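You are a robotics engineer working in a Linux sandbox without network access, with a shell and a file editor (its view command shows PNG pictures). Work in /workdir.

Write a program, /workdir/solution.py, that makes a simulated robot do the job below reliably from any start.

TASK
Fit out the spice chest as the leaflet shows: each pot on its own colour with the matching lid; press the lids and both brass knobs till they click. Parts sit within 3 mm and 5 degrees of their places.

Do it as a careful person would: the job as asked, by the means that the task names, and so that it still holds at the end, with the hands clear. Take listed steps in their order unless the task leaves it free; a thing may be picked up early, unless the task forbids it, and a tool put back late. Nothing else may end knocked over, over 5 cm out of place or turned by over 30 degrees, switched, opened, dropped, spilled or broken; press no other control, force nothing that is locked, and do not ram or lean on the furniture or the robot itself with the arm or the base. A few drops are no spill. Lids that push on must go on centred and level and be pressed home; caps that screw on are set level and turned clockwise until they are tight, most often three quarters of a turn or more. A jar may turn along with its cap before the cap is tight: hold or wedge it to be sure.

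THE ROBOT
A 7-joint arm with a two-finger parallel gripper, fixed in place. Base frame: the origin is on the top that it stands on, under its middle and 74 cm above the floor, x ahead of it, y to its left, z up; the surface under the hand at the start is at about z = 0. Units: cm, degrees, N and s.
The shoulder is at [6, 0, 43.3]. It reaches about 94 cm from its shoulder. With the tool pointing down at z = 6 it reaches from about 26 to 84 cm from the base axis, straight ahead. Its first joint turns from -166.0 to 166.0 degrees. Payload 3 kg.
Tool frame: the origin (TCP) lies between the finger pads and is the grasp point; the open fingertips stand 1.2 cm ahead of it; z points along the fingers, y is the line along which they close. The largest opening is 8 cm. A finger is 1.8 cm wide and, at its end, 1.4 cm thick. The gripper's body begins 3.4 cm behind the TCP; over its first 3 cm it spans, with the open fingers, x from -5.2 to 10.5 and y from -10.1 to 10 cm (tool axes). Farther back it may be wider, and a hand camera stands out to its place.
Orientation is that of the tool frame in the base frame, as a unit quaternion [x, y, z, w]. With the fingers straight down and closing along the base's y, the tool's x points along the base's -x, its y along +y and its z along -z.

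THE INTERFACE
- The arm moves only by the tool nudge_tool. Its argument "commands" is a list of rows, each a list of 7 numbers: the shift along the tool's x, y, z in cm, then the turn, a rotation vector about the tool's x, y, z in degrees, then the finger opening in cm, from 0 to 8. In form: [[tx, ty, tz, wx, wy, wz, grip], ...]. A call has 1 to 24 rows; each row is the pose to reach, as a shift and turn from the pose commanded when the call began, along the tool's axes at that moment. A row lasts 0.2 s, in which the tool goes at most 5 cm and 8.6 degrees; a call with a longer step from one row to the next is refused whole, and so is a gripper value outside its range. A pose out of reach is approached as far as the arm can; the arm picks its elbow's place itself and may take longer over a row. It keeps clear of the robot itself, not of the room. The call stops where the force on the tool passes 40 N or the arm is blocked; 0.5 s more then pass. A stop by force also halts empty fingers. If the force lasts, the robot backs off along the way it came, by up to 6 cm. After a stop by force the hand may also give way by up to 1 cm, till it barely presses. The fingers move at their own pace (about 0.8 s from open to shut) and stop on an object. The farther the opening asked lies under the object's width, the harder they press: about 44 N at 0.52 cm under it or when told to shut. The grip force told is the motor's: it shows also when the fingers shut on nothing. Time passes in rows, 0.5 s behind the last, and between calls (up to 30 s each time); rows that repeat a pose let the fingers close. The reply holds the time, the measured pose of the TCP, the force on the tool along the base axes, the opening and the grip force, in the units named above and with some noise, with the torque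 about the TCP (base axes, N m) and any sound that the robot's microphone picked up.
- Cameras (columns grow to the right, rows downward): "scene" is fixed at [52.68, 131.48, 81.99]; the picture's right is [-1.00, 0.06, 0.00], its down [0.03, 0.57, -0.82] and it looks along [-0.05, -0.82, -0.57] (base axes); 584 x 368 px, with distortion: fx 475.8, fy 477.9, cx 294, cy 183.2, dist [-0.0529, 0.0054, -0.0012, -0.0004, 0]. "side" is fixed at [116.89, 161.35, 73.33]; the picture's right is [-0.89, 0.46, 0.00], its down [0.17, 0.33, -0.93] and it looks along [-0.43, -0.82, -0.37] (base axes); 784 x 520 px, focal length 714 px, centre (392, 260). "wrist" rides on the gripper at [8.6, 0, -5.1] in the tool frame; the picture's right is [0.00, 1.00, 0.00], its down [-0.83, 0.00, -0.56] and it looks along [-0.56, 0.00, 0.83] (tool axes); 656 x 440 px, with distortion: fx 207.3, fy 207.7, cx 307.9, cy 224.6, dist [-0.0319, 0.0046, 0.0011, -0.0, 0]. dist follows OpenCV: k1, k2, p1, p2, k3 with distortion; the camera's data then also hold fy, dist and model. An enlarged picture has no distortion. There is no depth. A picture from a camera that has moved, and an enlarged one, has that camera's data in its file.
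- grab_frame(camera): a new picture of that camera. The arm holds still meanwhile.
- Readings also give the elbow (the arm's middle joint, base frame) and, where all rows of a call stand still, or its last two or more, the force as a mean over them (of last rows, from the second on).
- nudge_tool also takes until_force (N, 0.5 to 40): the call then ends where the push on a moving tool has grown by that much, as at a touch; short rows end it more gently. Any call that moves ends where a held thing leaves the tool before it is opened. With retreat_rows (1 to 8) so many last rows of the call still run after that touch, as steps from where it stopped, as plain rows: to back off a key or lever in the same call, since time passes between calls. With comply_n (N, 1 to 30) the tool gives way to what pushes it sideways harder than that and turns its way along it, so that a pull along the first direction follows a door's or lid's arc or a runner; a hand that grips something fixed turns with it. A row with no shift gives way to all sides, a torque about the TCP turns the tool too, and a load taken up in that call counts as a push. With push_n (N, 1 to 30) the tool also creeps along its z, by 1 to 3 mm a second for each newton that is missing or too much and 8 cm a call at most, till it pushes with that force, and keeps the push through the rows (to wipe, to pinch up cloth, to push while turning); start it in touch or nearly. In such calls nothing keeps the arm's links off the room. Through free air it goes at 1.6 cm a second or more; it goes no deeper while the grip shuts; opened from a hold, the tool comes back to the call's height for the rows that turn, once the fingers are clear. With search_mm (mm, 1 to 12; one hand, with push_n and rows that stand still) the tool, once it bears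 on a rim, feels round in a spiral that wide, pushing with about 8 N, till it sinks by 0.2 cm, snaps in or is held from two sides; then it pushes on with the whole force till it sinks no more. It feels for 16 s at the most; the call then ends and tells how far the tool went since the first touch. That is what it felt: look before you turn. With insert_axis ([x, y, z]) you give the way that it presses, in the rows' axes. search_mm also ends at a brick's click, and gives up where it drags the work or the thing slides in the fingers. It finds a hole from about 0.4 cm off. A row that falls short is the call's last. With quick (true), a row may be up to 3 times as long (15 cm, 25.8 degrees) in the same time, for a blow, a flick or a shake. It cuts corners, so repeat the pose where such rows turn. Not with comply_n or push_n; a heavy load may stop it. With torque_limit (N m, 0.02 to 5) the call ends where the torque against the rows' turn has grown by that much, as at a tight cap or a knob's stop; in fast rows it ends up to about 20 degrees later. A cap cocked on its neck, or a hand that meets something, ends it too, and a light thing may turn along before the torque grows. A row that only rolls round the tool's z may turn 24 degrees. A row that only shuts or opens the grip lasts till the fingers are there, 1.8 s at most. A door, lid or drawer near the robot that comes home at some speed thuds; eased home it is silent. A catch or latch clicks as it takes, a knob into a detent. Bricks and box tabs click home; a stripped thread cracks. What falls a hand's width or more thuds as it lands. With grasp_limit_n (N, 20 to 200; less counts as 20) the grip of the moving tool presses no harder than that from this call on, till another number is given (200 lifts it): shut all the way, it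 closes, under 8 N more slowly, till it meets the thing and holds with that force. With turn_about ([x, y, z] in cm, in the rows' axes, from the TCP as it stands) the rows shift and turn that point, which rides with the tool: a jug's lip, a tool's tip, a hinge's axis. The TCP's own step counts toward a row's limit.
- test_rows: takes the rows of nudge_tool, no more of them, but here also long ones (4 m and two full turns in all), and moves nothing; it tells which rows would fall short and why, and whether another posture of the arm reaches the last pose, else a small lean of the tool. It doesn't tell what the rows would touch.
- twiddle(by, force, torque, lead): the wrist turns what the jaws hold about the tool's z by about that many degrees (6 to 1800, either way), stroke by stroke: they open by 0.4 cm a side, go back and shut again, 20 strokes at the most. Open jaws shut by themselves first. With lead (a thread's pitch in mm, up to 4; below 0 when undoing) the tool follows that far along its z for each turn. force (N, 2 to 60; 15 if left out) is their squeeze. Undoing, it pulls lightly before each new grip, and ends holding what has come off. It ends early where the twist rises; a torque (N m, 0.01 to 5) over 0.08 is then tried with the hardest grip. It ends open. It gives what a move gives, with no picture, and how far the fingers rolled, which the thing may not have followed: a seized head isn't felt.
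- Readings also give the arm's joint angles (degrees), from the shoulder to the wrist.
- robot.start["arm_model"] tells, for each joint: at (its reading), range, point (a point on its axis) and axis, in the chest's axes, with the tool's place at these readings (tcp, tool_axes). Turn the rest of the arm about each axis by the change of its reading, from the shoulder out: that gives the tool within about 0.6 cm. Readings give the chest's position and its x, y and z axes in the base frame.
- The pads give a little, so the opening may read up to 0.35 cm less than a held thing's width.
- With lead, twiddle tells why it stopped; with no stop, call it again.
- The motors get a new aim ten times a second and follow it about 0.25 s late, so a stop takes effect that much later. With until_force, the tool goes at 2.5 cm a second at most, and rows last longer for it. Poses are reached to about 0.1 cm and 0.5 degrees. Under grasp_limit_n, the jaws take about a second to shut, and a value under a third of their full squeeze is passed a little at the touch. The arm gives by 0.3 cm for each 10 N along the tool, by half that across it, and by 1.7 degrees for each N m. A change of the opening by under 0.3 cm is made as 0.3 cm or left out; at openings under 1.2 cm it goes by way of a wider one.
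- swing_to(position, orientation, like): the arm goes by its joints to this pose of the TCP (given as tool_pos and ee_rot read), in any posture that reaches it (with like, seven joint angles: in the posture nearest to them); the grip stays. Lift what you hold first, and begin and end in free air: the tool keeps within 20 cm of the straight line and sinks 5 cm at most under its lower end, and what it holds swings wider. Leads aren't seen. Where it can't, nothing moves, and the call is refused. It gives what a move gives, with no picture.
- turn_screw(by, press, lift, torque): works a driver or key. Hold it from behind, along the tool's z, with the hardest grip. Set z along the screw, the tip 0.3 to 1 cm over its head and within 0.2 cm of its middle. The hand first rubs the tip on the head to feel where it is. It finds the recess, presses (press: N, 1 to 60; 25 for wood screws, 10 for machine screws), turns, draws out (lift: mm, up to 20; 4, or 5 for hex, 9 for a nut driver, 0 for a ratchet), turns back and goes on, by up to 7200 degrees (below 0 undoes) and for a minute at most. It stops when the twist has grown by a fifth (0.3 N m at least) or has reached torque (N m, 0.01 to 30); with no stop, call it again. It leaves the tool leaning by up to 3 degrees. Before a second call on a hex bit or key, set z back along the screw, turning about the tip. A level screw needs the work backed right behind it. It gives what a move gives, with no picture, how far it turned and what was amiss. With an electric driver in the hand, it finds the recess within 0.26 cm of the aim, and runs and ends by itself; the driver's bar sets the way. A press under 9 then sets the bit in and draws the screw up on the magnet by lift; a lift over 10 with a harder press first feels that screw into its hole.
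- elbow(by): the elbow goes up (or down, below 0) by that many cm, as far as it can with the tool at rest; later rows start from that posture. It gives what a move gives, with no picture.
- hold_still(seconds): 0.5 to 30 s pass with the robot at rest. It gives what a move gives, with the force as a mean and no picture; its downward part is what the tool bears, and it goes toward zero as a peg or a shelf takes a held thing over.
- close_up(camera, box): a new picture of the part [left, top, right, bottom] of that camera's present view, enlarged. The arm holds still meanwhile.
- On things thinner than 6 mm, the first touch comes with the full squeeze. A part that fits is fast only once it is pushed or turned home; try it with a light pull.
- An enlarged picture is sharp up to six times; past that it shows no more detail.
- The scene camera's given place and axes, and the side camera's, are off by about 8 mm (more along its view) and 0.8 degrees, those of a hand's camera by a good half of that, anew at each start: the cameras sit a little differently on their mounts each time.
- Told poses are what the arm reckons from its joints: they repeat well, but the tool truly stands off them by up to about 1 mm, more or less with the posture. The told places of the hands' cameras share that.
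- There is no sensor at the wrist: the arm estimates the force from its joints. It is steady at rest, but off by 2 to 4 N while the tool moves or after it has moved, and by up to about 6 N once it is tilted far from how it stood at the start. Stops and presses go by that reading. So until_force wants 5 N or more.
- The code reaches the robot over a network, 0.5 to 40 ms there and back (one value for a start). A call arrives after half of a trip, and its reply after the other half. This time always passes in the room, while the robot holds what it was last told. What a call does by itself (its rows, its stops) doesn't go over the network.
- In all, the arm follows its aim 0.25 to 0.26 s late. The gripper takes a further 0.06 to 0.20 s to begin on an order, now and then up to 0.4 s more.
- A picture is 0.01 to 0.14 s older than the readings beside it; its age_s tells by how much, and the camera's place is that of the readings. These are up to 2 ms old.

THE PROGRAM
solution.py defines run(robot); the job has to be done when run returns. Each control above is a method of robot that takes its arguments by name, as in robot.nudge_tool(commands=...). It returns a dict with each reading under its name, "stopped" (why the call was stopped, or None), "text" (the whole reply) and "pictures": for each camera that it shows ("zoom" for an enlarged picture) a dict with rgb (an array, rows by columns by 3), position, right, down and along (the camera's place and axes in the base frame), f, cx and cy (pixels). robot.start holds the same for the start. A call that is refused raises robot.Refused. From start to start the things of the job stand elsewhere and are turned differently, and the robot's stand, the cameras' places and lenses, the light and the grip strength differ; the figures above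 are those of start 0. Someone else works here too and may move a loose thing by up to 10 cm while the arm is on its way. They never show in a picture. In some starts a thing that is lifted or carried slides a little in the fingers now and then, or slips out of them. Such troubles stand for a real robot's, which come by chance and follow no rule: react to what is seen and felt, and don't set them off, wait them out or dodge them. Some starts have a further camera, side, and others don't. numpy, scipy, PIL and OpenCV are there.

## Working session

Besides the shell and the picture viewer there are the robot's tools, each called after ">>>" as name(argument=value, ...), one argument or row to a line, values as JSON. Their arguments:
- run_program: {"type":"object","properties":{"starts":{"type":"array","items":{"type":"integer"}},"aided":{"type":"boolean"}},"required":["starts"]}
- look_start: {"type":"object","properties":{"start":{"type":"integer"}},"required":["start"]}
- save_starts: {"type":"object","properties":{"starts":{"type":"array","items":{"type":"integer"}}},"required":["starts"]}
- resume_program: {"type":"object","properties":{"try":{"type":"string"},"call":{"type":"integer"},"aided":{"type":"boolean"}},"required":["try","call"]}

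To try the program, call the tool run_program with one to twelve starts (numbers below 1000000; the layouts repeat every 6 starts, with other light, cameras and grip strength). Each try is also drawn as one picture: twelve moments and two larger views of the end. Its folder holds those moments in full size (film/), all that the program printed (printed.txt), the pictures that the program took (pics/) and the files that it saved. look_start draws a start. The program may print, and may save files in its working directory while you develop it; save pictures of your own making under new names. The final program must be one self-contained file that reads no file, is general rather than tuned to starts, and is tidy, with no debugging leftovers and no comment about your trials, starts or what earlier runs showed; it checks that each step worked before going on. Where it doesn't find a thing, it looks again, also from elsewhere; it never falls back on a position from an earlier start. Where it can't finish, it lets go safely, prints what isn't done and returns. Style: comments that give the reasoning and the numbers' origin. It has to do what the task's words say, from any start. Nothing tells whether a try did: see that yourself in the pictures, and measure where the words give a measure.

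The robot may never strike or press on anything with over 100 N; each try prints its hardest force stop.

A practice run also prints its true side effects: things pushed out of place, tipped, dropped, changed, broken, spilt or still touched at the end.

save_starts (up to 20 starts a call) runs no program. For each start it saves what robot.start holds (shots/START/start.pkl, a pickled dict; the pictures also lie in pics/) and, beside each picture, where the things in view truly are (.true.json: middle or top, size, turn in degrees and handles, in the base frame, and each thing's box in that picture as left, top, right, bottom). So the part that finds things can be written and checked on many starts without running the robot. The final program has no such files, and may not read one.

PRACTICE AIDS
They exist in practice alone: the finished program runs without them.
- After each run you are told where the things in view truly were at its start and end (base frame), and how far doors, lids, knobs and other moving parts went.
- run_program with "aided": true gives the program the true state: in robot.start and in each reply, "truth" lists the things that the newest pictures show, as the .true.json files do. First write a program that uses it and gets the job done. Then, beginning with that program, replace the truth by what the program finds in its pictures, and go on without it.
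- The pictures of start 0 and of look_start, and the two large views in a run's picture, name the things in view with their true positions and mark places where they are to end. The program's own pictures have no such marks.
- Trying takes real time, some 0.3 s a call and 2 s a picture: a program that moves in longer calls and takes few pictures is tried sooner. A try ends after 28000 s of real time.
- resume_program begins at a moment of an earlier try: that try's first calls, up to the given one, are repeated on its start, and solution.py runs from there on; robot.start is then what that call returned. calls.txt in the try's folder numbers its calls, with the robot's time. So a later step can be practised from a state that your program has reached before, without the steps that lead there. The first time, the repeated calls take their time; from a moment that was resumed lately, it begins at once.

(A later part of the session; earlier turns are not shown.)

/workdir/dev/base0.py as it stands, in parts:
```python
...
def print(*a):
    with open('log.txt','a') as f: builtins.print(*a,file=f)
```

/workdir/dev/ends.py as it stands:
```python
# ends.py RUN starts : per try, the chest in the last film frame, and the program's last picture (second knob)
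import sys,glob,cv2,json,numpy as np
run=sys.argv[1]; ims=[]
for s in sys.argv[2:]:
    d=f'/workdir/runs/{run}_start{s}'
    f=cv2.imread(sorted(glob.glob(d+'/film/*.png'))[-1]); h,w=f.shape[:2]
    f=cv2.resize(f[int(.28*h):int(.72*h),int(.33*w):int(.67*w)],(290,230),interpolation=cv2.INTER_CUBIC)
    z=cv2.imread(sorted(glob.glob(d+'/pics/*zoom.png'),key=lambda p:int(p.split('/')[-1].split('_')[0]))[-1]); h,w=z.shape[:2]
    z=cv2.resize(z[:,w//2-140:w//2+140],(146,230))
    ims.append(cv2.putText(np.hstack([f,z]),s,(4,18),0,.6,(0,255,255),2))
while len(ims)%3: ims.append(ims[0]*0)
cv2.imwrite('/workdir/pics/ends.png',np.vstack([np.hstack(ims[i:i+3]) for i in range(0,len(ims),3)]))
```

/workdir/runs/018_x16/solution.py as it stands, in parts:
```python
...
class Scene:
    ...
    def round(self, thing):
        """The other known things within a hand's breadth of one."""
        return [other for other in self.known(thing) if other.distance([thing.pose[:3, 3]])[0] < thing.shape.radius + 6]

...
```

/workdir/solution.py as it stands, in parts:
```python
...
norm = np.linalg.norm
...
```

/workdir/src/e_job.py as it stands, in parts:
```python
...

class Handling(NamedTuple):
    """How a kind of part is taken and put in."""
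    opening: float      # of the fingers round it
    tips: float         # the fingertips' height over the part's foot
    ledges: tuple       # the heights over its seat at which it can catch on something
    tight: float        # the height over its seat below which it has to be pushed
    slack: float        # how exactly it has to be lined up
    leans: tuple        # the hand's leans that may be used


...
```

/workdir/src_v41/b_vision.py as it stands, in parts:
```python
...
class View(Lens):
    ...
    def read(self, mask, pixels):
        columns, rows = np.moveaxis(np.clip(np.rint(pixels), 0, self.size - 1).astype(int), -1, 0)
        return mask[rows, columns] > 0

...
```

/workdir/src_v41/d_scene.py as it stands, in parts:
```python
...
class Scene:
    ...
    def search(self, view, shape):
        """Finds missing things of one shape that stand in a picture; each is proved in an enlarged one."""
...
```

```bash
cd /workdir; cmp solution.py final_v41.py && cmp solution.py runs/055_start111/solution.py && echo same
python3 dev/ends.py 055 111 112 113 114 115 116 117 118 119 120 121 122
cat > /tmp/m2.py <<'E'
import numpy as np
# base xy, yaw, then brown red yellow green black white, then long, short, short, cover
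D={111:(48.1,20.8,-139,45.5,14.1,55.2,22.8,50.4,18.4,46.1,23.3,41.2,19.1,50.8,27.6, 48.2,20.8,50.6,23.0,45.8,18.7,48.1,20.8),
112:(48.8,20.3,-135,46.6,13.5,55.8,22.7,51.2,18.0,46.5,22.7,42.0,18.1,51.3,27.3, 48.8,20.3,51.1,22.6,46.5,18.0,48.8,20.3),
113:(50.2,-18.6,172,43.3,-20.9,56.3,-22.7,49.8,-21.8,50.8,-15.3,44.2,-14.4,57.1,-16.1, 50.2,-18.6,53.4,-19.0,47.0,-18.1,50.2,-18.6),
114:(50.6,21.3,-138,48.0,14.6,57.6,23.3,52.8,18.9,48.5,23.8,43.6,19.4,53.3,28.2, 50.6,21.3,53.0,23.5,48.2,19.1,50.6,21.3),
115:(40.4,-20.5,-179,34.1,-23.9,47.0,-23.6,40.6,-23.8,40.4,-17.2,33.9,-17.4,46.9,-17.1, 40.5,-20.5,43.7,-20.4,37.2,-20.5,40.5,-20.4),
116:(49.7,20.6,-141,46.7,14.0,56.9,22.2,51.8,18.1,47.7,23.1,42.6,19.0,52.7,27.2, 49.7,20.6,52.2,22.7,47.2,18.6,49.7,20.6),
117:(48.1,20.8,-139,45.5,14.1,55.2,22.7,50.4,18.5,46.1,23.2,41.0,19.0,50.9,27.6, 48.2,20.8,50.6,22.9,45.7,18.6,48.1,20.8),
118:(48.8,20.3,-135,46.4,13.6,55.7,22.7,51.2,18.2,46.5,22.7,41.9,18.1,51.3,27.4, 48.8,20.3,51.1,22.6,46.5,18.0,48.8,20.3),
119:(50.2,-18.6,172,43.4,-21.0,56.2,-22.7,49.9,-21.8,50.8,-15.4,44.3,-14.4,57.2,-16.2, 50.2,-18.6,53.4,-19.0,47.0,-18.2,50.2,-18.6),
120:(50.6,21.3,-138,48.1,14.5,57.8,23.3,52.9,18.9,48.4,23.7,43.6,19.4,53.4,28.1, 50.6,21.3,53.0,23.5,48.2,19.1,50.6,21.3),
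121:(40.4,-20.5,-179,34.1,-23.9,47.1,-23.6,40.7,-23.9,40.5,-17.2,34.0,-17.4,47.0,-17.1, 40.5,-20.5,43.7,-20.4,37.2,-20.6,40.4,-20.5),
122:(49.7,20.6,-141,46.7,14.0,56.9,22.3,51.9,18.2,47.7,23.2,42.6,19.0,52.7,27.2, 49.7,20.6,52.2,22.6,47.2,18.5,49.7,20.5)}
S=np.vstack([np.array([(-1,-1),(1,-1),(0,-1),(0,1),(-1,1),(1,1)])*(6.5,3.25),[(0,0),(3.25,0),(-3.25,0),(0,0)]])
for k,v in D.items():
    a=np.radians(v[2]+180); R=np.array([[np.cos(a),-np.sin(a)],[np.sin(a),np.cos(a)]])
    print(k,np.round(10*np.linalg.norm(np.reshape(v[3:],(10,2))-v[:2]-S@R.T,axis=1),1))
E
python3 /tmp/m2.py; ls runs/055_start111; for s in 111 113 121; do grep -ci click runs/055_start$s/calls.txt; done; head -3 runs/055_start111/calls.txt | cut -c1-200
```

```text
same
111 [1.7 2.  1.8 1.4 1.8 1.1 1.  0.8 1.6 0. ]
112 [1.4 1.5 1.  1.  1.4 2.3 0.  0.  0.  0. ]
113 [0.2 1.2 0.6 1.7 0.8 1.9 0.  0.6 0.5 0. ]
114 [0.9 0.7 0.3 1.1 0.3 1.4 0.  0.3 0.3 0. ]
115 [1.5 0.6 1.5 0.8 0.7 0.7 1.  0.7 0.8 1.4]
116 [0.2 1.1 0.6 0.5 0.4 0.2 0.  0.6 0.5 0. ]
117 [1.7 1.1 2.3 1.4 0.6 0.9 1.  0.6 0.9 0. ]
118 [2.2 1.  2.2 1.  1.  2.9 0.  0.  0.  0. ]
119 [1.2 0.3 1.5 1.5 1.1 1.4 0.  0.6 0.6 0. ]
120 [1.6 2.1 1.3 0.3 0.3 1.5 0.  0.3 0.3 0. ]
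121 [1.5 1.5 2.9 1.6 1.6 1.6 1.  0.7 0.7 0. ]
122 [0.2 1.7 2.  0.9 0.4 0.2 0.  0.5 0.6 1. ]
calls.txt
film
film.png
pics
printed.txt
solution.py
0
0
0
1 1.5 s swing_to
2 1.5 s grab_frame
3 4.9 s swing_to
```

View /workdir/pics/ends.png

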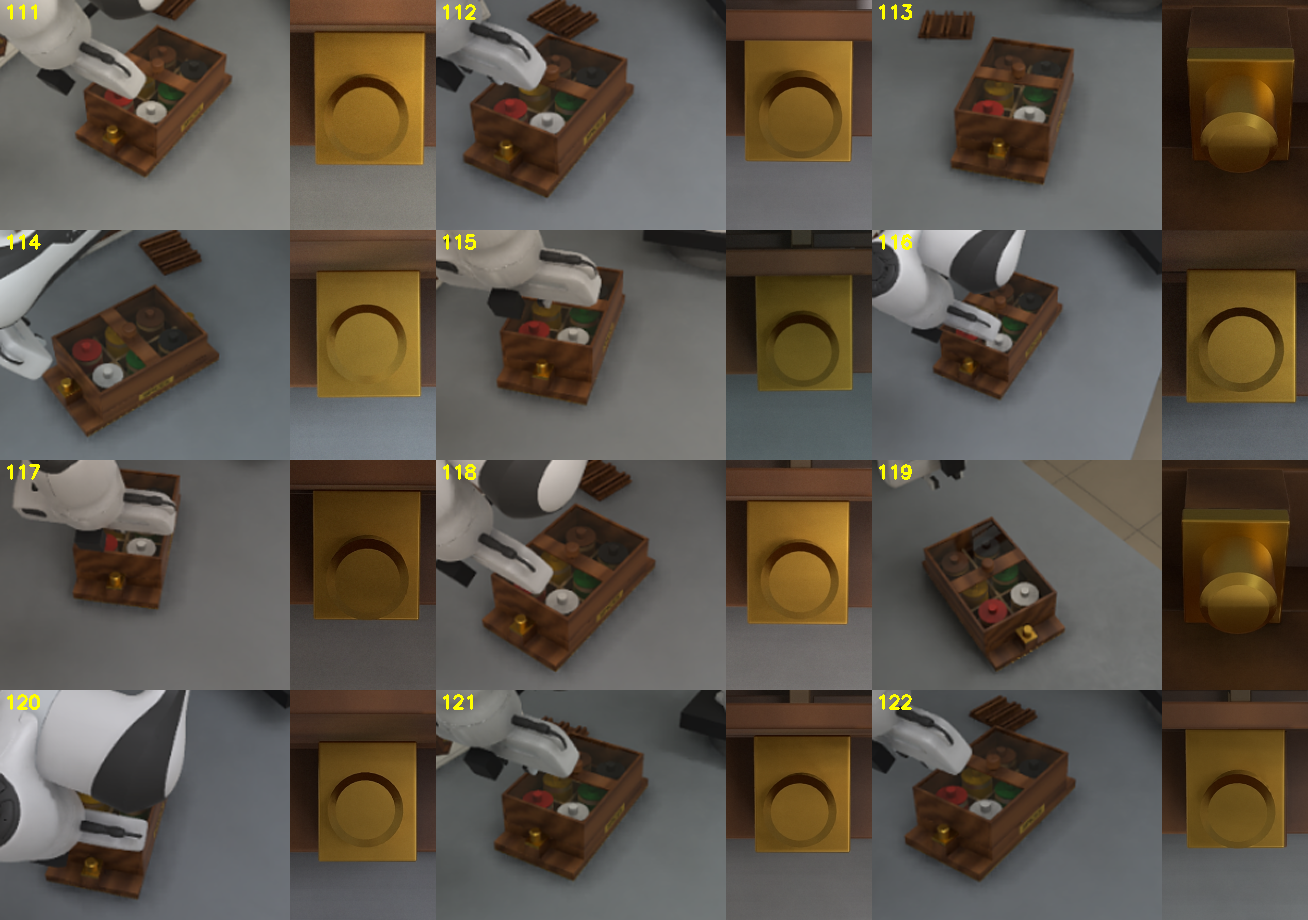

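```bash
cd /workdir; ls shots | head -30 | tr '\n' ' '; f=$(ls shots/1/pics/*scene.true.json 2>/dev/null | head -1); head -c 700 $f; echo; grep -n "def \|^class " src/f_job.py; grep -n -i "click" solution.py
```

```text
0 1 10 11 12 13 14 15 16 17 2 3 4 5 6 7 8 9 {"time_s": 0.0, "things": [{"name": "teak chest base", "centre": [40.4, -20.5, 3.0], "size": [27.6, 14.7, 6.0], "yaw": -179.0, "tilt": 0, "foot_top_z": [0.0, 6.0], "box": [230, 135, 327, 229]}, {"name": "long divider", "centre": [21.1, -41.3, 2.1], "size": [19.7, 0.5, 3.2], "yaw": -178.0, "tilt": 0, "foot_top_z": [0.5, 3.7], "box": [233, 89, 265, 135]}, {"name": "short divider", "centre": [20.7, -33.3, 2.1], "size": [13.2, 0.5, 3.2], "yaw": -178.0, "tilt": 0, "foot_top_z": [0.5, 3.7], "box": [263, 101, 284, 136]}, {"name": "short divider", "centre": [20.9, -37.3, 2.1], "size": [13.2, 0.5, 3.2], "yaw": -178.0, "tilt": 0, "foot_top_z": [0.5, 3.7], "box": [251, 99, 272, 131]}, {"name": "brown s
5:class Job:
8:    def __init__(self, robot):
22:    def prepare(self):
31:    def seat(self, thing):
38:    def is_in(self, thing):
41:    def is_off(self, thing, allowed):
45:    def next_part(self):
50:    def put_in(self, thing):
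72:    def centre(self, pot):
81:    def advance(self, thing):
98:    def make_room(self, points, gap, *but):
109:    def get_at(self, thing):
125:    def work(self):
151:    def leave(self):
159:    def report(self):
165:def run(robot):
847:        self.clicked = False
864:        self.clicked |= any(sound in str(reply.get("heard")) for sound in ("snap", "click"))
1868:        ahead, self.arm.clicked = how.ledges, False
1872:            if self.arm.clicked or passed and self.lower(seat, -0.2) < how.tight:
1892:        """Pushes down, harder each time, till there is a click. A push fit takes up to 25 N."""
1894:            if not self.arm.clicked:
2005:        self.silent = []                      # those that were pressed, but gave no click
2046:        if anchor and not hand.arm.clicked:
2048:            self.silent += [] if hand.arm.clicked else [thing]
2139:        undone += [f"{thing.name} (no click)" for thing in self.silent]
```

```bash
cd /workdir; cat src/f_job.py
```

```text
# --------------------------------------------------------------------------------------- job

class Job:
    """Works through the leaflet, always at the first step that isn't done."""

    def __init__(self, robot):
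        self.troubles = (Trouble, robot.Refused)
        self.scene = Scene(Arm(robot))
        self.planner = Planner(self.scene)
        self.hand = Hand(self.scene, self.planner)
        scene = self.scene
        self.order = [*scene.dividers, *scene.pots.values(), *scene.lids.values(), scene.cover, *scene.knobs]
        self.homes = {}                       # each part's pose on the base
        # What each lid and knob has yet to be pressed onto.
        self.unpressed = dict(zip([*scene.lids.values(), *scene.knobs], [*scene.pots.values(), *scene.pins]))
        self.silent = []                      # those that were pressed, but gave no click
        self.centrings = Counter()
        self.shaken = False                   # whether there was a trouble since the chest was last looked over

    def prepare(self):
        scene = self.scene
        scene.calibrate()
        homes = [upright(0, 0, FLOOR)] + [upright(side * PITCH / 2, 0, FLOOR, 90) for side in SIDES]
        homes += [upright(*scene.spots[colour], z) for z in (FLOOR, FLOOR + POT_HEIGHT - PLUG) for colour in COLOURS]
        homes += [upright(0, 0, WALL_TOP)] + [upright(side * PIN_X, 0, WALL_TOP + TAB) for side in SIDES]
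        self.homes = dict(zip(self.order, homes))
        log('CAL', offset(np.eye(4), scene.camera.error), P(scene.base.pose))

    def seat(self, thing):
        """Where a part goes; a lid or knob follows its pot or pin."""
        seat = self.scene.base.pose @ self.homes[thing]
        if thing in self.unpressed:
            seat[:2, 3] = self.unpressed[thing].pose[:2, 3]
        return seat

    def is_in(self, thing):
        return thing in self.scene.fitted and thing not in self.unpressed

    def is_off(self, thing, allowed):
        """Whether a pot stands off its spot. Slots and pins leave the other parts no such play."""
        return thing.shape in POTS and apart(thing.pose, self.seat(thing)) > allowed

    def next_part(self):
        """Of the 3 mm allowed, 0.8 are kept for the camera's error. A pot is centred anew four times at most."""
        return next((thing for thing in self.order
                     if not self.is_in(thing) or self.is_off(thing, 0.22) and self.centrings[thing] < 4), None)

    def put_in(self, thing):
        hand, scene, anchor = self.hand, self.scene, self.unpressed.get(thing)
        hand.take(thing, lambda: self.planner.carry(thing, self.seat(thing)))
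        hand.bring_over(anchor)
        seat = self.seat(thing)
        hand.sink(seat)
        if anchor:
            hand.push(16, 28)
        hand.let_go()
        thing.shift_to(seat)
        if anchor and not hand.arm.clicked:
            log('NOTE tips')
            hand.press_home(thing)
            self.silent += [] if hand.arm.clicked else [thing]
        scene.confirm(thing)
        scene.fitted.append(thing)
        self.unpressed.pop(thing, None)
        log('SEATED', thing.name, offset(self.seat(thing), thing.pose))
        if thing.shape is LID:
            scene.join(anchor, thing)
            self.order.remove(thing)

    def centre(self, pot):
        self.centrings[pot] += 1
        log('OFF', pot.name, offset(self.seat(pot), pot.pose))
        self.hand.centre(pot, self.seat(pot))
        self.scene.locate_base()
        self.scene.confirm(pot)
        self.scene.fitted.append(pot)
        log('CENTRED', pot.name, offset(self.seat(pot), pot.pose))

    def advance(self, thing):
        """Brings a part one step nearer to its place."""
        hand, planner = self.hand, self.planner
        self.scene.survey()
        if thing in self.scene.fitted:
            self.centre(thing)
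        elif not planner.can_grasp(thing):
            hand.take(thing, lambda: planner.turn_up(thing))
            hand.set_down()
        elif (spot := planner.stop_over(thing, self.seat(thing))) is not None:
            hand.take(thing, lambda: planner.carry(thing, spot))
            hand.set_down()
        else:
            self.put_in(thing)
        if thing is not self.scene.cover and self.next_part() is self.scene.cover:
            self.scene.inspect()               # a last look at what the cover will shut in

    def make_room(self, points, gap, *but):
        """Puts aside the nearest loose part that stands within that gap of the points. Tells whether there was one."""
        gaps = {other: other.distance(points).min() for other in self.order
                if other not in (*but, *self.scene.fitted) and tilt_of(other.pose) < 4}
        for other in sorted(gaps, key=gaps.get):
            if gaps[other] < gap and np.isfinite(self.planner.put_aside(other, points, gap).cost):
                self.hand.take(other, lambda: self.planner.put_aside(other, points, gap))
                self.hand.set_down()
                return True
        return False

    def get_at(self, thing):
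        """Brings a part into the open or within reach, or clears a hand's breadth round it. Tells whether it could."""
        scene, cover = self.scene, self.scene.cover
        if drag := next(self.planner.drags(thing), None):
            log('DRAG', Q(thing.shape, thing.pose), P(drag[0]), drag[1][:2, 3])
            self.hand.drag(thing, *drag)
            return True
        sweeps = list(self.planner.sweeps(thing))
        for far, pull in sweeps:
            if all(scene.has_room(cover, pose, 1.5, thing) for pose in (far, pull @ far)):
                log('DRAW', thing.name, P(thing.pose), P(far), P(pull @ far))
                self.hand.draw_in(thing, far, pull)
                return True
        ways = [np.vstack([apply(far, COVER.skin), apply(pull @ far, COVER.skin)]) for far, pull in sweeps]
        return any(self.make_room(way, 2, thing, cover) for way in ways) or self.make_room(thing.skin, 9, thing)

    def work(self):
        """Goes on till all is done, or one part has taken twenty goes."""
        goes = Counter()
        while (thing := self.next_part()) and goes[thing] < 20:
            try:
                if self.shaken and self.homes:
                    self.hand.free()
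                    self.scene.inspect()
                    self.shaken = False
                    continue
                if not self.homes:
                    self.prepare()
                try:
                    self.advance(thing)
                except Cramped:
                    log('CRAMPED', thing.name)
                    if not self.get_at(thing):
                        if thing not in self.scene.fitted:         # a fresh look may show it otherwise
                            self.scene.lose(thing)
                        raise
            except self.troubles as trouble:
                log('TROUBLE', thing.name, trouble, P(self.hand.arm.pose), self.hand.arm.opening)
                print(f"{thing.name}: {trouble}")
                self.shaken = True
            goes[thing] += 1

    def leave(self):
        """Lowers whatever is still held onto what is under it, and takes the hand away."""
        hand, arm = self.hand, self.hand.arm
        if hand.holds():
            hand.feel_down(arm.pose[2, 3], last_stretch=arm.pose[2, 3])
            hand.let_go()
        arm.move(raised(arm.aim, max(0, 22 - arm.pose[2, 3])))

    def report(self):
        undone = [thing.name for thing in self.order if not self.is_in(thing) or self.is_off(thing, 0.3)]
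        undone += [f"{thing.name} (no click)" for thing in self.silent]
        print("Not done: " + ", ".join(undone) if undone else "The spice chest is fitted out.")


def run(robot):
    job = Job(robot)
    try:
        job.work()
    except Missing as missing:
        print(missing)
    job.leave()
    job.report()
```

```bash
cd /workdir; grep -h "^OFF\|^CENTRED" runs/054_start*/log.txt | cut -c1-120; python3 - <<'E'
import re
s=open('src/e_job.py').read()
def show(s,name):
    m=re.search(r'    def '+name+r'\(.*?(?=\n    def |\nclass |\Z)',s,re.S); print(m.group(0))
for n in ['centre','bring_over','sink','push','let_go']: show(s,n)
s=open('src/d_scene.py').read()
for n in ['inspect','confirm','locate_base','join']: show(s,n)
E
grep -n "inspect" runs/054_start100/log.txt | tail -14 | cut -c1-170
```

```text
OFF red pot [-0.22  0.05  0.    0.   -0.   -0.01]
CENTRED red pot [-0.05  0.03  0.    0.   -0.   -0.02]
OFF yellow pot [-0.23  0.1   0.   -0.   -0.    0.  ]
CENTRED yellow pot [ 0.02 -0.01  0.01  0.    0.    0.07]
OFF black pot [ 0.08  0.22  0.   -0.    0.   -0.01]
CENTRED black pot [-0.01 -0.05  0.02 -0.    0.    0.03]
OFF red pot [-0.15 -0.67  0.   -0.    0.    0.01]
CENTRED red pot [-0.03 -0.03 -0.01  0.    0.   -0.02]
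    def centre(self, pot, seat):
        """Shifts a pot that stands a little off onto its spot, lifting it just clear of the floor."""
        arm, shift = self.arm, upright(*(seat - pot.pose)[:2, 3])
        plan = self.reach_for(pot, lambda: self.planner.carry(pot, seat))
        # The shift counts from where the pot is seen in this posture, so the arm's own error drops out.
        seat = shift @ upright(*pot.pose[:2, 3], seat[2, 3], yaw_of(pot.pose))
        self.shut_on(pot, plan._replace(seat=seat))
        over = upright(*(seat - pot.pose)[:2, 3], 0.15) @ arm.pose
        arm.move(raised(arm.pose, 0.15), over, over, pace=0.05, until_force=TOUCH)
        self.feel_down(0.4)
        self.let_go()
        pot.shift_to(seat)

    def bring_over(self, anchor):
        """Carries the load to above its seat, and looks where the base is, and the pot or pin if one takes it."""
        scene = self.scene
        over = raised(self.plan.seat, HANDLING[self.load.shape].ledges[0]) @ inverse(self.hold)
        self.travel(over @ BACK)
        self.check_hold()
        scene.locate_base()
        if anchor in scene.pins:
            scene.locate_pin(anchor)
        elif anchor:
            scene.confirm(anchor)
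        self.arm.move(raised(over, self.arm.aim[2, 3] - over[2, 3]))

    def sink(self, seat):
        """Lowers the load past each ledge. Where it catches, it is lifted and offered again a little aside."""
        how = HANDLING[self.load.shape]
        ahead, self.arm.clicked = how.ledges, False
        for x, y in NUDGES:
            self.line_up(seat @ upright(x * how.slack, y * how.slack), ahead[0] + 0.3)
            passed = all(self.lower(seat, ledge - 0.4) < ledge - 0.15 for ledge in ahead)
            if self.arm.clicked or passed and self.lower(seat, -0.2) < how.tight:
                return
            ahead = [ledge for ledge in how.ledges if ledge < self.height_over(seat) + 0.3] or how.ledges[-1:]
            self.arm.move(raised(self.arm.aim, ahead[0] + 0.7 - self.height_over(seat)), pace=0.5)
        raise Trouble("it won't go in")

    def push(self, *forces, pace=0.07):
        """Pushes down, harder each time, till there is a click. A push fit takes up to 25 N."""
        for force in forces:
            if not self.arm.clicked:
                # The arm gives by 0.3 cm for each 10 N, and eases off by itself after a stop.
                self.arm.move(raised(self.arm.aim, -0.5 - 0.03 * force), pace=pace, until_force=force)

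    def let_go(self):
        arm = self.arm
        if self.holds():
            if arm.force[2] > TOUCH:           # else the hand would spring down as the fingers open
                arm.move(raised(arm.aim, arm.force[2] / 150), pace=0.05)
            arm.set_grip(self.plan.opening)
        self.load = None
        arm.move(arm.aim @ BACK)

    def inspect(self):
        """Looks from above where the chest stands now, and which pots sit in it."""
        top = self.cover if self.cover in self.fitted else self.base
        view = self.overlook(*self.outlook_at(top.middle))
        found = best(fit(view, top.shape, guess, reach=0.8)
                     for guess in [top.pose, *guesses(view, top.shape, top.middle, 14, top.pose[2, 3], 3)])
        self.note(top, nearest(top.shape, found.pose, top.pose))
        if not self.locate(top):
            raise Trouble("the chest isn't where it was")
        for pot in self.pots.values() if top is self.base else ():
            if pot in self.fitted:
                self.confirm(pot)
            elif pot.pose is None and pot.fallen:
                self.search_chest(pot)

    def confirm(self, thing):
        """Makes sure that a thing stands level in the chest, and notes exactly where."""
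        if not self.locate(thing):
            thing.fallen = True
            self.lose(thing)
            raise Trouble(f"the {thing.name} doesn't sit in its place")

    def locate_base(self):
        if not self.locate(self.base, NEARLY_LEVEL):
            raise Trouble("the base isn't where it was")

    def join(self, pot, lid):
        """Notes that a lid is fast on its pot: from now on the two are one part."""
        pot.shape, pot.pose = CLOSED_POT, lid.pose @ inverse(ON_POT)
        for things in (self.things, self.parts, self.fitted):
            things.remove(lid)

339:   fit v145 inspect BASE (48.75 20.23 0.02 y44.82 t0.0) s0.66 v1.00 d [ 0.03  0.01 -0.   -0.    0.   -0.05]
340:   fit v145 inspect BASE (48.75 20.23 0.02 y44.82 t0.0) s0.66 v1.00 d [ 0.03  0.01 -0.   -0.    0.   -0.18]
341:   fit v145 inspect BASE (44.23 15.69 0.02 y45.34 t0.0) s0.37 v1.00 d [ 0.2   0.21 -0.    0.   -0.    0.34]
342:   fit v145 inspect BASE (53.37 24.85 0.02 y45.18 t0.0) s0.39 v0.98 d [ 0.2   0.   -0.   -0.    0.   -2.32]
753:   fit v265 inspect BASE (48.74 20.19 0.01 y44.84 t0.0) s0.46 v1.00 d [ 0.01 -0.02 -0.    0.    0.   -0.01]
754:   fit v265 inspect BASE (48.74 20.19 0.01 y44.84 t0.0) s0.46 v1.00 d [ 0.01 -0.02 -0.   -0.    0.   -0.16]
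755:   fit v265 inspect BASE (49.08 19.98 0.01 y35.41 t0.0) s0.20 v1.00 d [ 0.1   0.04 -0.   -0.   -0.    0.41]
756:   fit v265 inspect BASE (49.23 19.99 0.01 y52.89 t0.0) s0.20 v1.00 d [ 0.03  0.14  0.    0.   -0.   -2.11]
```

```bash
cd /workdir; cat dev/wrap.py | head -90; ls runs/055_start118/pics | tail -70 | grep png | tr '\n' ' '; cat runs/055_start118/pics/$(ls runs/055_start118/pics | grep zoom.json | tail -1); ls dev | tr '\n' ' '
```

```text
# ======== dev wrapper
import pickle, time, traceback, os
np.set_printoptions(precision=2, suppress=True, linewidth=220)
def log(*a):
    if a[0] in('TROUBLE','CRAMPED'): _dump()
    with open('log.txt','a') as f: print(*a,file=f)
def P(p):
    if p is None: return 'None'
    if p[2,2]<0: return '(%.2f %.2f %.2f y%.1f l%.1f)'%(*p[:3,3],wrap(yaw_of(p)),np.degrees(np.arcsin(np.clip(p[2,0],-1,1))))
    return '(%.2f %.2f %.2f y%.2f t%.1f)'%(*p[:3,3],wrap(yaw_of(p)),tilt_of(p))
def Q(s,p):
    if p is None: return 'None'
    a=p[:3,0] if s.period else p[:3,2]
    return '(%.1f %.1f %.1f h%.0f e%.0f t%.0f)'%(*s.middle(p),heading(a),np.degrees(np.arcsin(np.clip(a[2],-1,1))),tilt_of(p))
_ji=Job.__init__
def _jinit(self,r):
    global _J; _J=self; _ji(self,r)
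Job.__init__=_jinit
def _dump():
    S=_J.scene; pickle.dump(dict(things=[(t.name,_nm(t.shape),t.pose,t.fallen,t in S.fitted) for t in S.things],table=S.table,woods=S.woods,error=S.camera.error,failed=_J.planner.failed,joints=S.arm.joints,pose=S.arm.pose,opening=S.arm.opening),open('state%d.pkl'%_R.n,'wb'))
def _nm(s): return next((k for k,v in globals().items() if v is s),'?')
_V=[]; _F=[]
_vi=View.__init__
def _vinit(self,picture,camera,hand):
    _vi(self,picture,camera,hand); self.n=len(_V)
    _V.append(dict({k:v for k,v in picture.items() if k!='rgb'},png=cv2.imencode('.png',picture['rgb'])[1],camera=camera,tool=hand.pose,opening=_R.op))
View.__init__=_vinit
def _wrapfit(_fit):
  def fit(view,shape,pose,*a,**k):
    r=_fit(view,shape,pose,*a,**k)
    who=[f.name for f in traceback.extract_stack(limit=4)][:-1]; who=[w for w in who if w[0]!='<'][-1]
    if who=='best': who=[f.name for f in traceback.extract_stack(limit=6)[:-1] if f.name[0]!='<'][-2]
    if who=='best_fit' or who=='fit_held' and _fit.__name__=='fit' or who in('fit_tumbled','search_fallen','improved'): return r
    kk=dict(zip(('give','reach','others','pivot'),a),**k); kk['others']=[(_nm(o.shape),o.pose) for o in kk.get('others',())]
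    _F.append((view.n,_nm(shape),pose,kk,tuple(r),who))
    if not(who in('fit_held','fit_held_divider','fit_resting') or who in('search','sight_base') and (view.dist.any() or who=='sight_base') or who=='review' and (r[1]>.45 or r[2]<.8)): log('   fit v%d'%view.n,who,_nm(shape),P(r[0]),'s%.2f v%.2f'%r[1:],'d',offset(pose,r[0]))
    return r
  return fit
fit=_wrapfit(fit); best_fit=_wrapfit(best_fit)
_ft=fit_tumbled
def fit_tumbled(view,shape,pose,others):
    r=_ft(view,shape,pose,others); _F.append((view.n,_nm(shape),pose,dict(others=[(_nm(o.shape),o.pose) for o in others]),tuple(r),'tumbled')); return r
class _Rob:
    def __init__(s,r): s.r=r; s.start=r.start; s.Refused=r.Refused; s.op=8; s.n=0
    def __getattr__(s,name):
        def f(**k):
            s.n+=1
            try: r=getattr(s.r,name)(**k)
            except s.Refused as e: log('  #%d REFUSED'%s.n,name,e); raise
            if 'tool_pos' in r and name not in('grab_frame','close_up'):
                s.op=r['opening']; p=frame(r['tool_pos'],Rotation.from_quat(r['ee_rot']).as_rotvec(degrees=True))
                ex={a:b for a,b in r.items() if not a.startswith(('joints allow','mean ','stop')) and a not in('stopped','text','time_s','tool_pos','ee_rot','force','moment','opening','gripper_force','joint angles','elbow','chest position','chest axes','pictures','truth')}
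                log('  #%d'%s.n,name[:5],len(k.get('commands',())),{a:b for a,b in k.items() if a not in('commands','position','orientation','like')} or '',P(p),'F',r['force'],'M',r['moment'],'op',r['opening'],r['gripper_force'],'t',r['time_s'],np.round(r['joint angles']).astype(int) if name=='swing_to' else '',(r['stopped'] or '').replace('stopped in ','').replace('the force on the tool changed by as much','touch')[:44],ex or '')
                with open('texts.txt','a') as g: print('#%d'%s.n,r['text'],file=g)
            elif name=='test_rows': log('  #%d test'%s.n,r['text'][:150])
            return r
        return f
_run=run
def run(robot):
    global _R
    _R=_Rob(robot); t=time.time()
    try: _run(_R)
    except Exception: log(traceback.format_exc()); print(traceback.format_exc().splitlines()[-1])
    log('real %.0f cpu %.0f views %d'%(time.time()-t,time.process_time(),len(_V)))
    for i in range(0,len(_V),20): pickle.dump(_V[i:i+20],open('views%03d.pkl'%i,'wb'))
    pickle.dump(_F,open('fits.pkl','wb'))
_print=print; _seen=set()
def print(*a,**k):
    if k or a not in _seen: _print(*a,**k)
    if not k: _seen.add(a)
634_zoom.png 636_zoom.png 647_zoom.png 651_wrist.png 652_zoom.png 655_zoom.png 657_zoom.png 659_zoom.png 662_zoom.png 663_zoom.png 664_zoom.png 668_zoom.png 671_zoom.png 673_zoom.png 676_zoom.png 682_zoom.png 685_wrist.png 686_zoom.png 689_zoom.png 691_zoom.png 693_zoom.png 703_zoom.png 707_wrist.png 708_zoom.png 711_zoom.png 713_zoom.png 715_zoom.png 718_zoom.png 719_wrist.png 720_zoom.png 724_zoom.png 727_zoom.png 729_zoom.png 732_zoom.png 736_zoom.png {"position": [56.17, 27.78, 21.75], "right": [-0.7105, 0.7037, -0.0037], "down": [0.6988, 0.7063, 0.1133], "along": [0.0824, 0.0779, -0.9936], "f": 1241.0, "cx": 300.2, "cy": 243.8, "age_s": 0.031}base0.py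 c1.py c2.py c3.py c4.py d1.py d2.py d3.py e.py e1.py e10.py e11.py e12.py e2.py e3.py e4.py e5.py e6.py e7.py e8.py e9.py ed.py ends.py f1.py g1.py g2.py k1.py k2.py k3.py k4.py k5.py l1.py l2.py l3.py lib.py m1.py m2.py m3.py m4.py m5.py m6.py m7.py m8.py m9.py mlib.py mm.py n1.py n2.py n2_0.pkl n2_1.pkl n3.py n4.py n5.py n6.py n6_0.pkl n6_1.pkl n7.py n8.py p1.py p2.py p3.py p4.py p5.py p6.py p7.py p8.py p9.py plantest.py q.py q1.py q10.py q2.py q3.py q4.py q5.py q6.py q7.py q8.py q9.py r1.py s1.py s2.py show.py t1.py u1.py w1.py w2.py w3.py w4.py wrap.py x1.py x2.py x20.py x21.py x22.py x23.py x24.py x25.py x26.py x27.py x28.py x29.py x30.py x31.py x32.py x5.npy 
```

```bash
cd /workdir; grep -h "^SEATED.* pot" runs/054_start*/log.txt | sed 's/[][]/ /g' | awk '{printf "%s %.1f %.1f | ", $2,10*$4,10*$5; if(NR%6==0)print ""}'; echo; grep -n "^SEATED\|POT " runs/054_start100/log.txt | tail -64 | cut -c1-110
```

```text
brown 0.2 0.4 | yellow 1.0 -0.4 | red 1.0 -0.1 | black 0.1 0.4 | green 1.0 0.0 | white 1.2 -0.3 | 
brown -0.5 0.4 | yellow -1.3 0.3 | red -1.1 0.7 | black -0.8 0.1 | green -0.7 0.3 | white -1.4 -0.5 | 
brown 0.2 -0.3 | yellow 0.4 0.0 | red 1.1 -0.0 | black -0.0 0.1 | green 0.5 0.3 | white 0.3 0.6 | 
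brown 0.4 -0.2 | yellow 1.0 -0.1 | red 0.5 -0.5 | black 0.7 0.2 | green 0.4 0.7 | white 0.9 0.6 | 
brown 0.3 0.5 | yellow 0.5 -0.4 | red 0.6 -0.4 | black -0.7 0.9 | green 0.2 1.0 | white 0.4 0.2 | 
brown 0.6 -0.3 | yellow 1.1 -0.2 | red 1.2 0.2 | black 0.5 0.5 | green 0.2 0.4 | white 1.0 0.3 | 
brown 0.6 -0.5 | yellow 0.8 -0.1 | red 1.4 -0.5 | black 0.5 0.5 | green 0.4 0.3 | white 0.8 -0.4 | 
brown -0.1 0.1 | yellow -0.4 0.3 | red -1.5 -6.7 | black -0.5 0.2 | green -0.8 -0.3 | white -0.2 -0.0 | 
brown 0.3 0.2 | yellow 0.7 -0.4 | red 1.6 -0.1 | black -0.1 0.2 | green 0.4 0.3 | white 1.0 -0.0 | 
brown 0.0 -0.6 | yellow 0.6 -0.3 | red 0.5 -0.3 | black 0.3 -0.9 | green 0.1 0.7 | white 0.6 0.4 | 
brown 0.7 0.5 | yellow 1.1 -0.2 | red 1.1 0.4 | black -0.0 0.6 | green 0.8 0.8 | white 0.1 0.7 | 
brown 0.1 -0.0 | yellow 0.8 -0.0 | red 0.3 -0.2 | black 0.1 0.6 | green 0.8 0.4 | white 0.1 0.3 | 

34:   fit v27 search POT (77.90 45.00 0.00 y0.00 t0.0) s0.80 v1.00 d [-0.03 -0.    0.   -0.    0.   -0.  ]
35:   fit v28 search POT (73.44 36.19 0.00 y0.00 t0.0) s0.81 v1.00 d [-0.03  0.01  0.   -0.    0.    0.  ]
36:   fit v29 search POT (67.06 41.32 0.00 y-0.00 t0.0) s0.85 v1.00 d [ 0. -0.  0. -0.  0. -0.]
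37:   fit v30 search POT (53.15 41.68 0.00 y-0.00 t0.0) s0.85 v0.87 d [-0.08 -0.33  0.    0.   -0.   -0.  ]
38:   fit v31 search POT (59.40 37.91 0.00 y-0.00 t0.0) s0.84 v1.00 d [ 0.03  0.19  0.    0.    0.   -0.  ]
42:   fit v34 search POT (64.05 50.66 0.00 y-0.00 t0.0) s0.80 v1.00 d [ 0.05  0.15  0.    0.   -0.   -0.  ]
100:SEATED long divider [ 0.03 -0.    0.   -0.   -0.    0.14]
152:SEATED first short divider [ 0.    0.06  0.   -0.   -0.   -0.15]
199:SEATED second short divider [-0.01 -0.05  0.   -0.   -0.    0.07]
204:   fit v107 locate POT (77.81 44.96 0.00 y0.00 t0.0) s0.67 v1.00 d [-0.08 -0.04  0.   -0.    0.    0.  ]
207:   fit v108 locate POT (77.87 44.97 0.10 y-0.00 t0.1) s0.86 v1.00 d [ 0.06  0.01  0.1  -0.03  0.05 -0.  ]
237:   fit v116 locate POT (46.42 13.36 2.02 y44.84 t0.0) s0.82 v1.00 d [ 0.02  0.04  0.   -0.   -0.    0.  ]
238:SEATED brown pot [ 0.02  0.04  0.   -0.   -0.    0.  ]
243:   fit v118 locate POT (53.14 41.62 0.00 y-0.03 t0.0) s0.79 v1.00 d [-0.01 -0.06  0.    0.    0.   -0.03]
246:   fit v119 locate POT (53.15 41.56 0.04 y-0.03 t0.1) s0.86 v1.00 d [ 0.01 -0.06  0.04 -0.04  0.05  0.  ]
280:   fit v128 locate POT (51.14 17.96 2.02 y44.86 t0.0) s0.87 v0.91 d [ 0.1  -0.04  0.    0.   -0.    0.02]
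281:SEATED yellow pot [ 0.1  -0.04  0.    0.   -0.    0.02]
286:   fit v130 locate POT (73.40 36.12 0.00 y0.02 t0.0) s0.82 v1.00 d [-0.05 -0.07  0.    0.    0.    0.02]
289:   fit v131 locate POT (73.38 36.08 0.06 y0.02 t0.1) s0.94 v1.00 d [-0.01 -0.04  0.06  0.07  0.02 -0.  ]
318:   fit v139 locate POT (55.71 22.55 2.02 y44.88 t0.0) s0.83 v0.91 d [ 0.1  -0.01  0.    0.   -0.    0.01]
319:SEATED red pot [ 0.1  -0.01  0.    0.   -0.    0.01]
324:   fit v141 locate POT (67.00 41.25 0.00 y0.02 t0.0) s0.80 v1.00 d [-0.06 -0.07  0.    0.    0.    0.02]
327:   fit v142 locate POT (67.27 40.63 0.01 y0.02 t0.0) s0.19 v1.00 d [ 0.28 -0.62  0.01  0.02  0.04  0.  ]
333:   fit v143 review POT (67.10 41.36 0.00 y0.02 t0.0) s0.13 v1.00 d [ 0.1   0.11 -0.   -0.   -0.   -0.  ]
334:   fit v144 locate POT (66.92 40.48 0.00 y0.03 t0.0) s0.16 v1.00 d [-0.08 -0.77  0.   -0.   -0.    0.01]
344:   fit v147 locate POT (46.40 13.37 2.02 y44.83 t0.0) s0.81 v1.00 d [-0.   -0.01  0.    0.   -0.    0.  ]
345:   fit v148 locate POT (51.13 17.98 2.02 y44.84 t0.0) s0.85 v1.00 d [ 0.02 -0.    0.    0.    0.   -0.  ]
346:   fit v149 locate POT (55.70 22.54 2.02 y44.85 t0.0) s0.87 v0.96 d [-0.02 -0.02  0.    0.    0.    0.01]
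361:   fit v153 search POT (68.66 36.16 -0.00 y0.00 t0.0) s0.81 v1.00 d [-0.02 -0.03  0.   -0.    0.   -0.  ]
366:   fit v155 locate POT (68.65 36.11 0.00 y0.01 t0.0) s0.82 v1.00 d [-0.01 -0.05  0.    0.    0.    0.01]
369:   fit v156 locate POT (68.65 36.07 0.06 y0.01 t0.1) s0.95 v1.00 d [-0.   -0.03  0.06  0.08  0.05 -0.  ]
398:   fit v164 locate POT (41.82 17.98 2.01 y44.84 t0.0) s0.84 v0.91 d [0.01 0.04 0.   0.   0.   0.01]
399:SEATED black pot [0.01 0.04 0.   0.   0.   0.01]
404:   fit v166 locate POT (59.39 37.83 0.00 y0.02 t0.0) s0.78 v1.00 d [-0.01 -0.07  0.   -0.    0.    0.02]
407:   fit v167 locate POT (59.34 37.80 0.08 y0.02 t0.1) s0.94 v1.00 d [-0.04 -0.04  0.08  0.07  0.03 -0.  ]
436:   fit v175 locate POT (46.51 22.57 2.02 y44.86 t0.0) s0.82 v1.00 d [0.1 0.  0.  0.  0.  0. ]
437:SEATED green pot [0.1 0.  0.  0.  0.  0. ]
442:   fit v177 locate POT (64.04 50.62 0.00 y0.01 t0.0) s0.78 v1.00 d [-0.01 -0.04  0.   -0.    0.    0.01]
445:   fit v178 locate POT (64.07 50.56 0.06 y-0.01 t0.1) s0.86 v1.00 d [ 0.03 -0.05  0.06 -0.05  0.04 -0.02]
474:   fit v186 locate POT (51.16 27.18 2.01 y44.76 t0.0) s0.78 v0.94 d [ 0.12 -0.03  0.    0.    0.    0.  ]
475:SEATED white pot [ 0.12 -0.03  0.    0.    0.    0.  ]
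495:   fit v194 locate POT (46.43 13.34 2.01 y44.84 t0.0) s0.82 v1.00 d [-0.02 -0.01  0.    0.   -0.   -0.02]
525:SEATED brown lid [ 0.1  -0.04  0.    0.   -0.   -0.01]
545:   fit v208 locate POT (51.13 17.99 2.00 y44.85 t0.0) s0.77 v1.00 d [ 0.03  0.01  0.   -0.   -0.    0.  ]
565:SEATED yellow lid [ 0.21 -0.05  0.   -0.    0.   -0.01]
587:   fit v220 locate POT (55.76 22.52 2.01 y44.88 t0.0) s0.68 v1.00 d [ 0.01  0.01  0.   -0.   -0.    0.  ]
616:SEATED red lid [-0.01 -0.04  0.   -0.    0.    0.  ]
637:   fit v234 locate POT (41.77 17.99 2.01 y44.80 t0.0) s0.78 v1.00 d [-0.03  0.04  0.    0.   -0.    0.02]
657:SEATED black lid [-0.11  0.11  0.   -0.   -0.   -0.  ]
678:   fit v246 locate POT (46.50 22.59 2.01 y44.84 t0.0) s0.70 v1.00 d [-0.03  0.    0.   -0.   -0.    0.  ]
707:SEATED green lid [ 0.12  0.02  0.    0.   -0.    0.  ]
729:   fit v260 locate POT (51.11 27.18 2.01 y44.86 t0.0) s0.72 v1.00 d [-0.    0.04  0.   -0.   -0.    0.  ]
749:SEATED white lid [ 0.04  0.07  0.    0.   -0.    0.  ]
758:   fit v267 locate CLOSED_POT (46.51 13.42 2.01 y44.83 t0.0) s0.90 v1.00 d [-0.01  0.02  0.    0.   -0.   
759:   fit v268 locate CLOSED_POT (51.20 18.02 2.01 y44.83 t0.0) s0.86 v1.00 d [-0.04 -0.01  0.    0.    0.   
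760:   fit v269 locate CLOSED_POT (55.70 22.52 2.01 y44.84 t0.0) s0.85 v0.97 d [ 0.04 -0.01  0.    0.    0.   
761:   fit v270 locate CLOSED_POT (41.70 17.97 2.01 y44.83 t0.0) s0.92 v1.00 d [ 0. -0.  0.  0. -0. -0.]
762:   fit v271 locate CLOSED_POT (46.51 22.65 2.01 y44.83 t0.0) s0.88 v1.00 d [-0.02  0.01  0.   -0.    0.   
763:   fit v272 locate CLOSED_POT (51.08 27.17 2.01 y44.83 t0.0) s0.79 v0.98 d [-0.01 -0.06  0.   -0.    0.   
817:SEATED cover [ 0.01  0.01 -0.    0.   -0.    0.32]
885:SEATED first knob [ 0.17 -0.03  0.   -0.    0.   -0.01]
952:SEATED second knob [-0.01 -0.04  0.    0.    0.   -0.  ]
```

```bash
cd /workdir; python3 - <<'E'
import re
s=open('src/d_scene.py').read()
def show(s,name):
    m=re.search(r'    def '+name+r'\(.*?(?=\n    def |\nclass |\Z)',s,re.S); print(m.group(0))
for n in ['locate','note']: show(s,n)
s=open('src/e_job.py').read()
for n in ['line_up','lower','take','reach_for','shut_on','check_hold']: show(s,n)
print(s[s.index('class Handling'):s.index('class Handling')+2500] if 'class Handling' in s else '')
E
```

```text
    def locate(self, thing, give=None):
        """Corrects a thing's pose from a new picture. False if that ought to show it there, but doesn't."""
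        view = self.camera.look(thing.skin)
        if thing.fallen and not give:
            found = self.see_fallen(view, thing)
        else:
            reach = 0.8 * min(1, thing.shape.radius)       # else a thin thing's one side may pass for its other
            found = best_fit(view, thing.shape, thing.pose, give or STANDING, reach, self.before(thing))
        if is_there(thing.shape, found):
            self.note(thing, found.pose)
        return is_there(thing.shape, found) or found.shown <= HIDDEN

    def note(self, thing, pose):
        """Notes where a thing is seen. Once the cover hides the base, the whole chest goes by the cover."""
        if thing is self.cover and thing in self.fitted:
            thing, pose = self.base, pose @ inverse(thing.pose) @ self.base.pose
        thing.shift_to(pose)

    def line_up(self, seat, height):
        """Brings the load, as it is seen in the fingers, upright to that height over its seat."""
        thing = self.load
        seat = nearest(thing.shape, seat, thing.pose)
        foot = thing.shape.skin[thing.shape.skin[:, 2] < 0.1]
        for _ in range(4):
            self.arm.settle(raised(seat, height) @ inverse(self.hold))
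            self.check_hold()
            miss = norm((apply(seat, foot) - apply(thing.pose, foot))[:, :2], axis=1).max()
            log('MISS %.3f' % miss, offset(thing.pose, seat))
            if miss < HANDLING[thing.shape].slack and tilt_of(thing.pose) < 1.5:
                break

    def lower(self, seat, height):
        """Lowers the load to that height over the seat, and returns the height at which it stops."""
        self.feel_down(self.load.pose[2, 3] - seat[2, 3] - height)
        self.see_hold()
        log('LEDGE', '%.1f %.2f' % (height, self.height_over(seat) - height))
        return self.height_over(seat)

    def take(self, thing, make_plan):
        arm = self.arm
        self.shut_on(thing, self.reach_for(thing, make_plan))
        # Low things may stand under the stand's plate, so they leave the way the hand came.
        arm.move(arm.aim @ BACK if thing.middle[2] < 1.4 else raised(arm.aim, STAND_OFF), pace=1.5)
        self.check_hold()

    def reach_for(self, thing, make_plan):
        """Brings the open fingers round a thing, and returns the plan by which it did."""
        scene, tilt = self.scene, tilt_of(thing.pose)
        for _ in range(4):
            plan = make_plan()
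            if np.isinf(plan.cost):
                raise Cramped("there is no room for the hand")
            log('PLAN', thing.name, P(thing.pose), '%.1f' % plan.cost, P(plan.seat), P(plan.seat @ inverse(plan.hold)), P(thing.pose @ plan.grasp))
            self.arm.set_grip(plan.opening)
            self.travel(thing.pose @ plan.grasp @ BACK)
            # Someone may have moved it, or its neighbours, since it was last seen.
            thought = thing.pose
            scene.review(scene.camera.look())
            if not scene.missing() and not scene.locate(thing):
                scene.lose(thing)
            if scene.missing() or abs(tilt_of(thing.pose) - tilt) > 8:
                raise Trouble("things aren't as they were last seen")
            if is_near(thought, thing.pose) and self.close_in(thing, off_table(thing.pose @ plan.grasp, plan.opening)):
                return plan
        raise Trouble("the fingers can't get round it")

    def shut_on(self, thing, plan):
        self.load, self.plan, self.hold, self.firm = thing, plan, plan.hold, plan.hold
        self.scene.lift(thing)
        self.arm.set_grip(0)
        if not self.holds():
            self.planner.failed.append(self.arm.aim)
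        self.see_hold()
        if thing.shape in DIVIDERS:            # still standing, it shows what later looks are compared with
            self.firm = self.hold

    def check_hold(self):
        """Makes sure that the load can still be put in. How a divider has slid can't be told exactly."""
        thing, plan = self.load, self.plan
        if self.see_hold() and (thing.shape in DIVIDERS
                                or np.isinf(self.planner.effort(thing, plan.seat @ inverse(self.hold), plan.opening))):
            raise Trouble("it has slid in the fingers")

class Handling(NamedTuple):
    """How a kind of part is taken and put in."""
    opening: float      # of the fingers round it
    tips: float         # the fingertips' height over the part's foot
    ledges: tuple       # the heights over its seat at which it can catch on something
    tight: float        # the height over its seat below which it has to be pushed
    slack: float        # how exactly it has to be lined up
    leans: tuple        # the hand's leans that may be used


LEANS = (0, -3, -10, 10, -20, 20, -28, 28, 35, 42, 48, 54, 57)
HANDLING = {
    LONG: Handling(2.0, 1.8, (2.2,), 0.45, 0.04, (0,)),
    SHORT: Handling(2.0, 1.8, (3.2, 2.2, 1.6), 0.45, 0.04, (0,)),
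    POT: Handling(6.0, 3.6, (3.2,), 0.45, 0.07, LEANS),
    LID: Handling(3.0, 1.05, (0.6,), 0.45, 0.05, LEANS),
    CLOSED_POT: Handling(3.0, 5.45, (3.2,), 0.45, 0.05, LEANS),
    COVER: Handling(3.8, 5.7, (4.3, 1.8), 0.45, 0.08, (0, 10, -10, 28, 35, 42)),
    KNOB: Handling(3.2, 0.75, (PIN_HEIGHT,), 0.9, 0.05, LEANS),
}


class Pinch(NamedTuple):
    """A place at which a part can be taken when it has fallen, or the usual grasp can't be had."""
    z: float            # of the pads' middle on the part
    width: float
    x: float = 0.0
    roll: float = 0.0   # of the pads' line about the part's x
    risk: float = 0.0   # a cost for a hold in which it may turn or slip
    above: float = 0.0  # by how much the hand stays higher than that


def divider_pinches(shape):
    """A divider is taken by its faces or its edges, but not where a fingertip would catch in a notch."""
    places = [x for x in spaced(-9, 9, 1.5) if abs(x) < shape.radius]
    whole = [x for x in places if all(abs(x - notch) > 0.6 for notch in NOTCHES[shape][0])]
    return ([Pinch(z, 0.5, x) for x in places for z in (0.1, 0.9, 2.3, 3.1)]
            + [Pinch(1.6, 3.2, x, 90 + askew, abs(askew) / 4) for x in whole for askew in spaced(-30, 30, 6)])


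# A pot at the very end of the arm's reach is taken short of its middle, and a knob in one of the
# rack's grooves by what stands out of it.
PINCHES = {POT: [Pinch(z, 4.8) for z in (0.5, 1.8, 3.2, 4.5)] + [Pinch(2.5, 5.0, roll=90, risk=6)]
           + [Pinch(4.5, 4.8, x * side, risk=60 * x) for x in (1.0, 1.5, 2.0) for side in SIDES],
           KNOB: [Pinch(1.2, 1.8), Pinch(0.87, 1.75, roll=90)]
           + [Pinch(0.87, 1.8, 0, roll, 15 * above, above) for above in (1.1, 1.3, 1.5) for roll in (0, 90)],
           LID: [Pinch(0.75, 4.9), Pinch(1.9, 1.6)], COVER: [P
```

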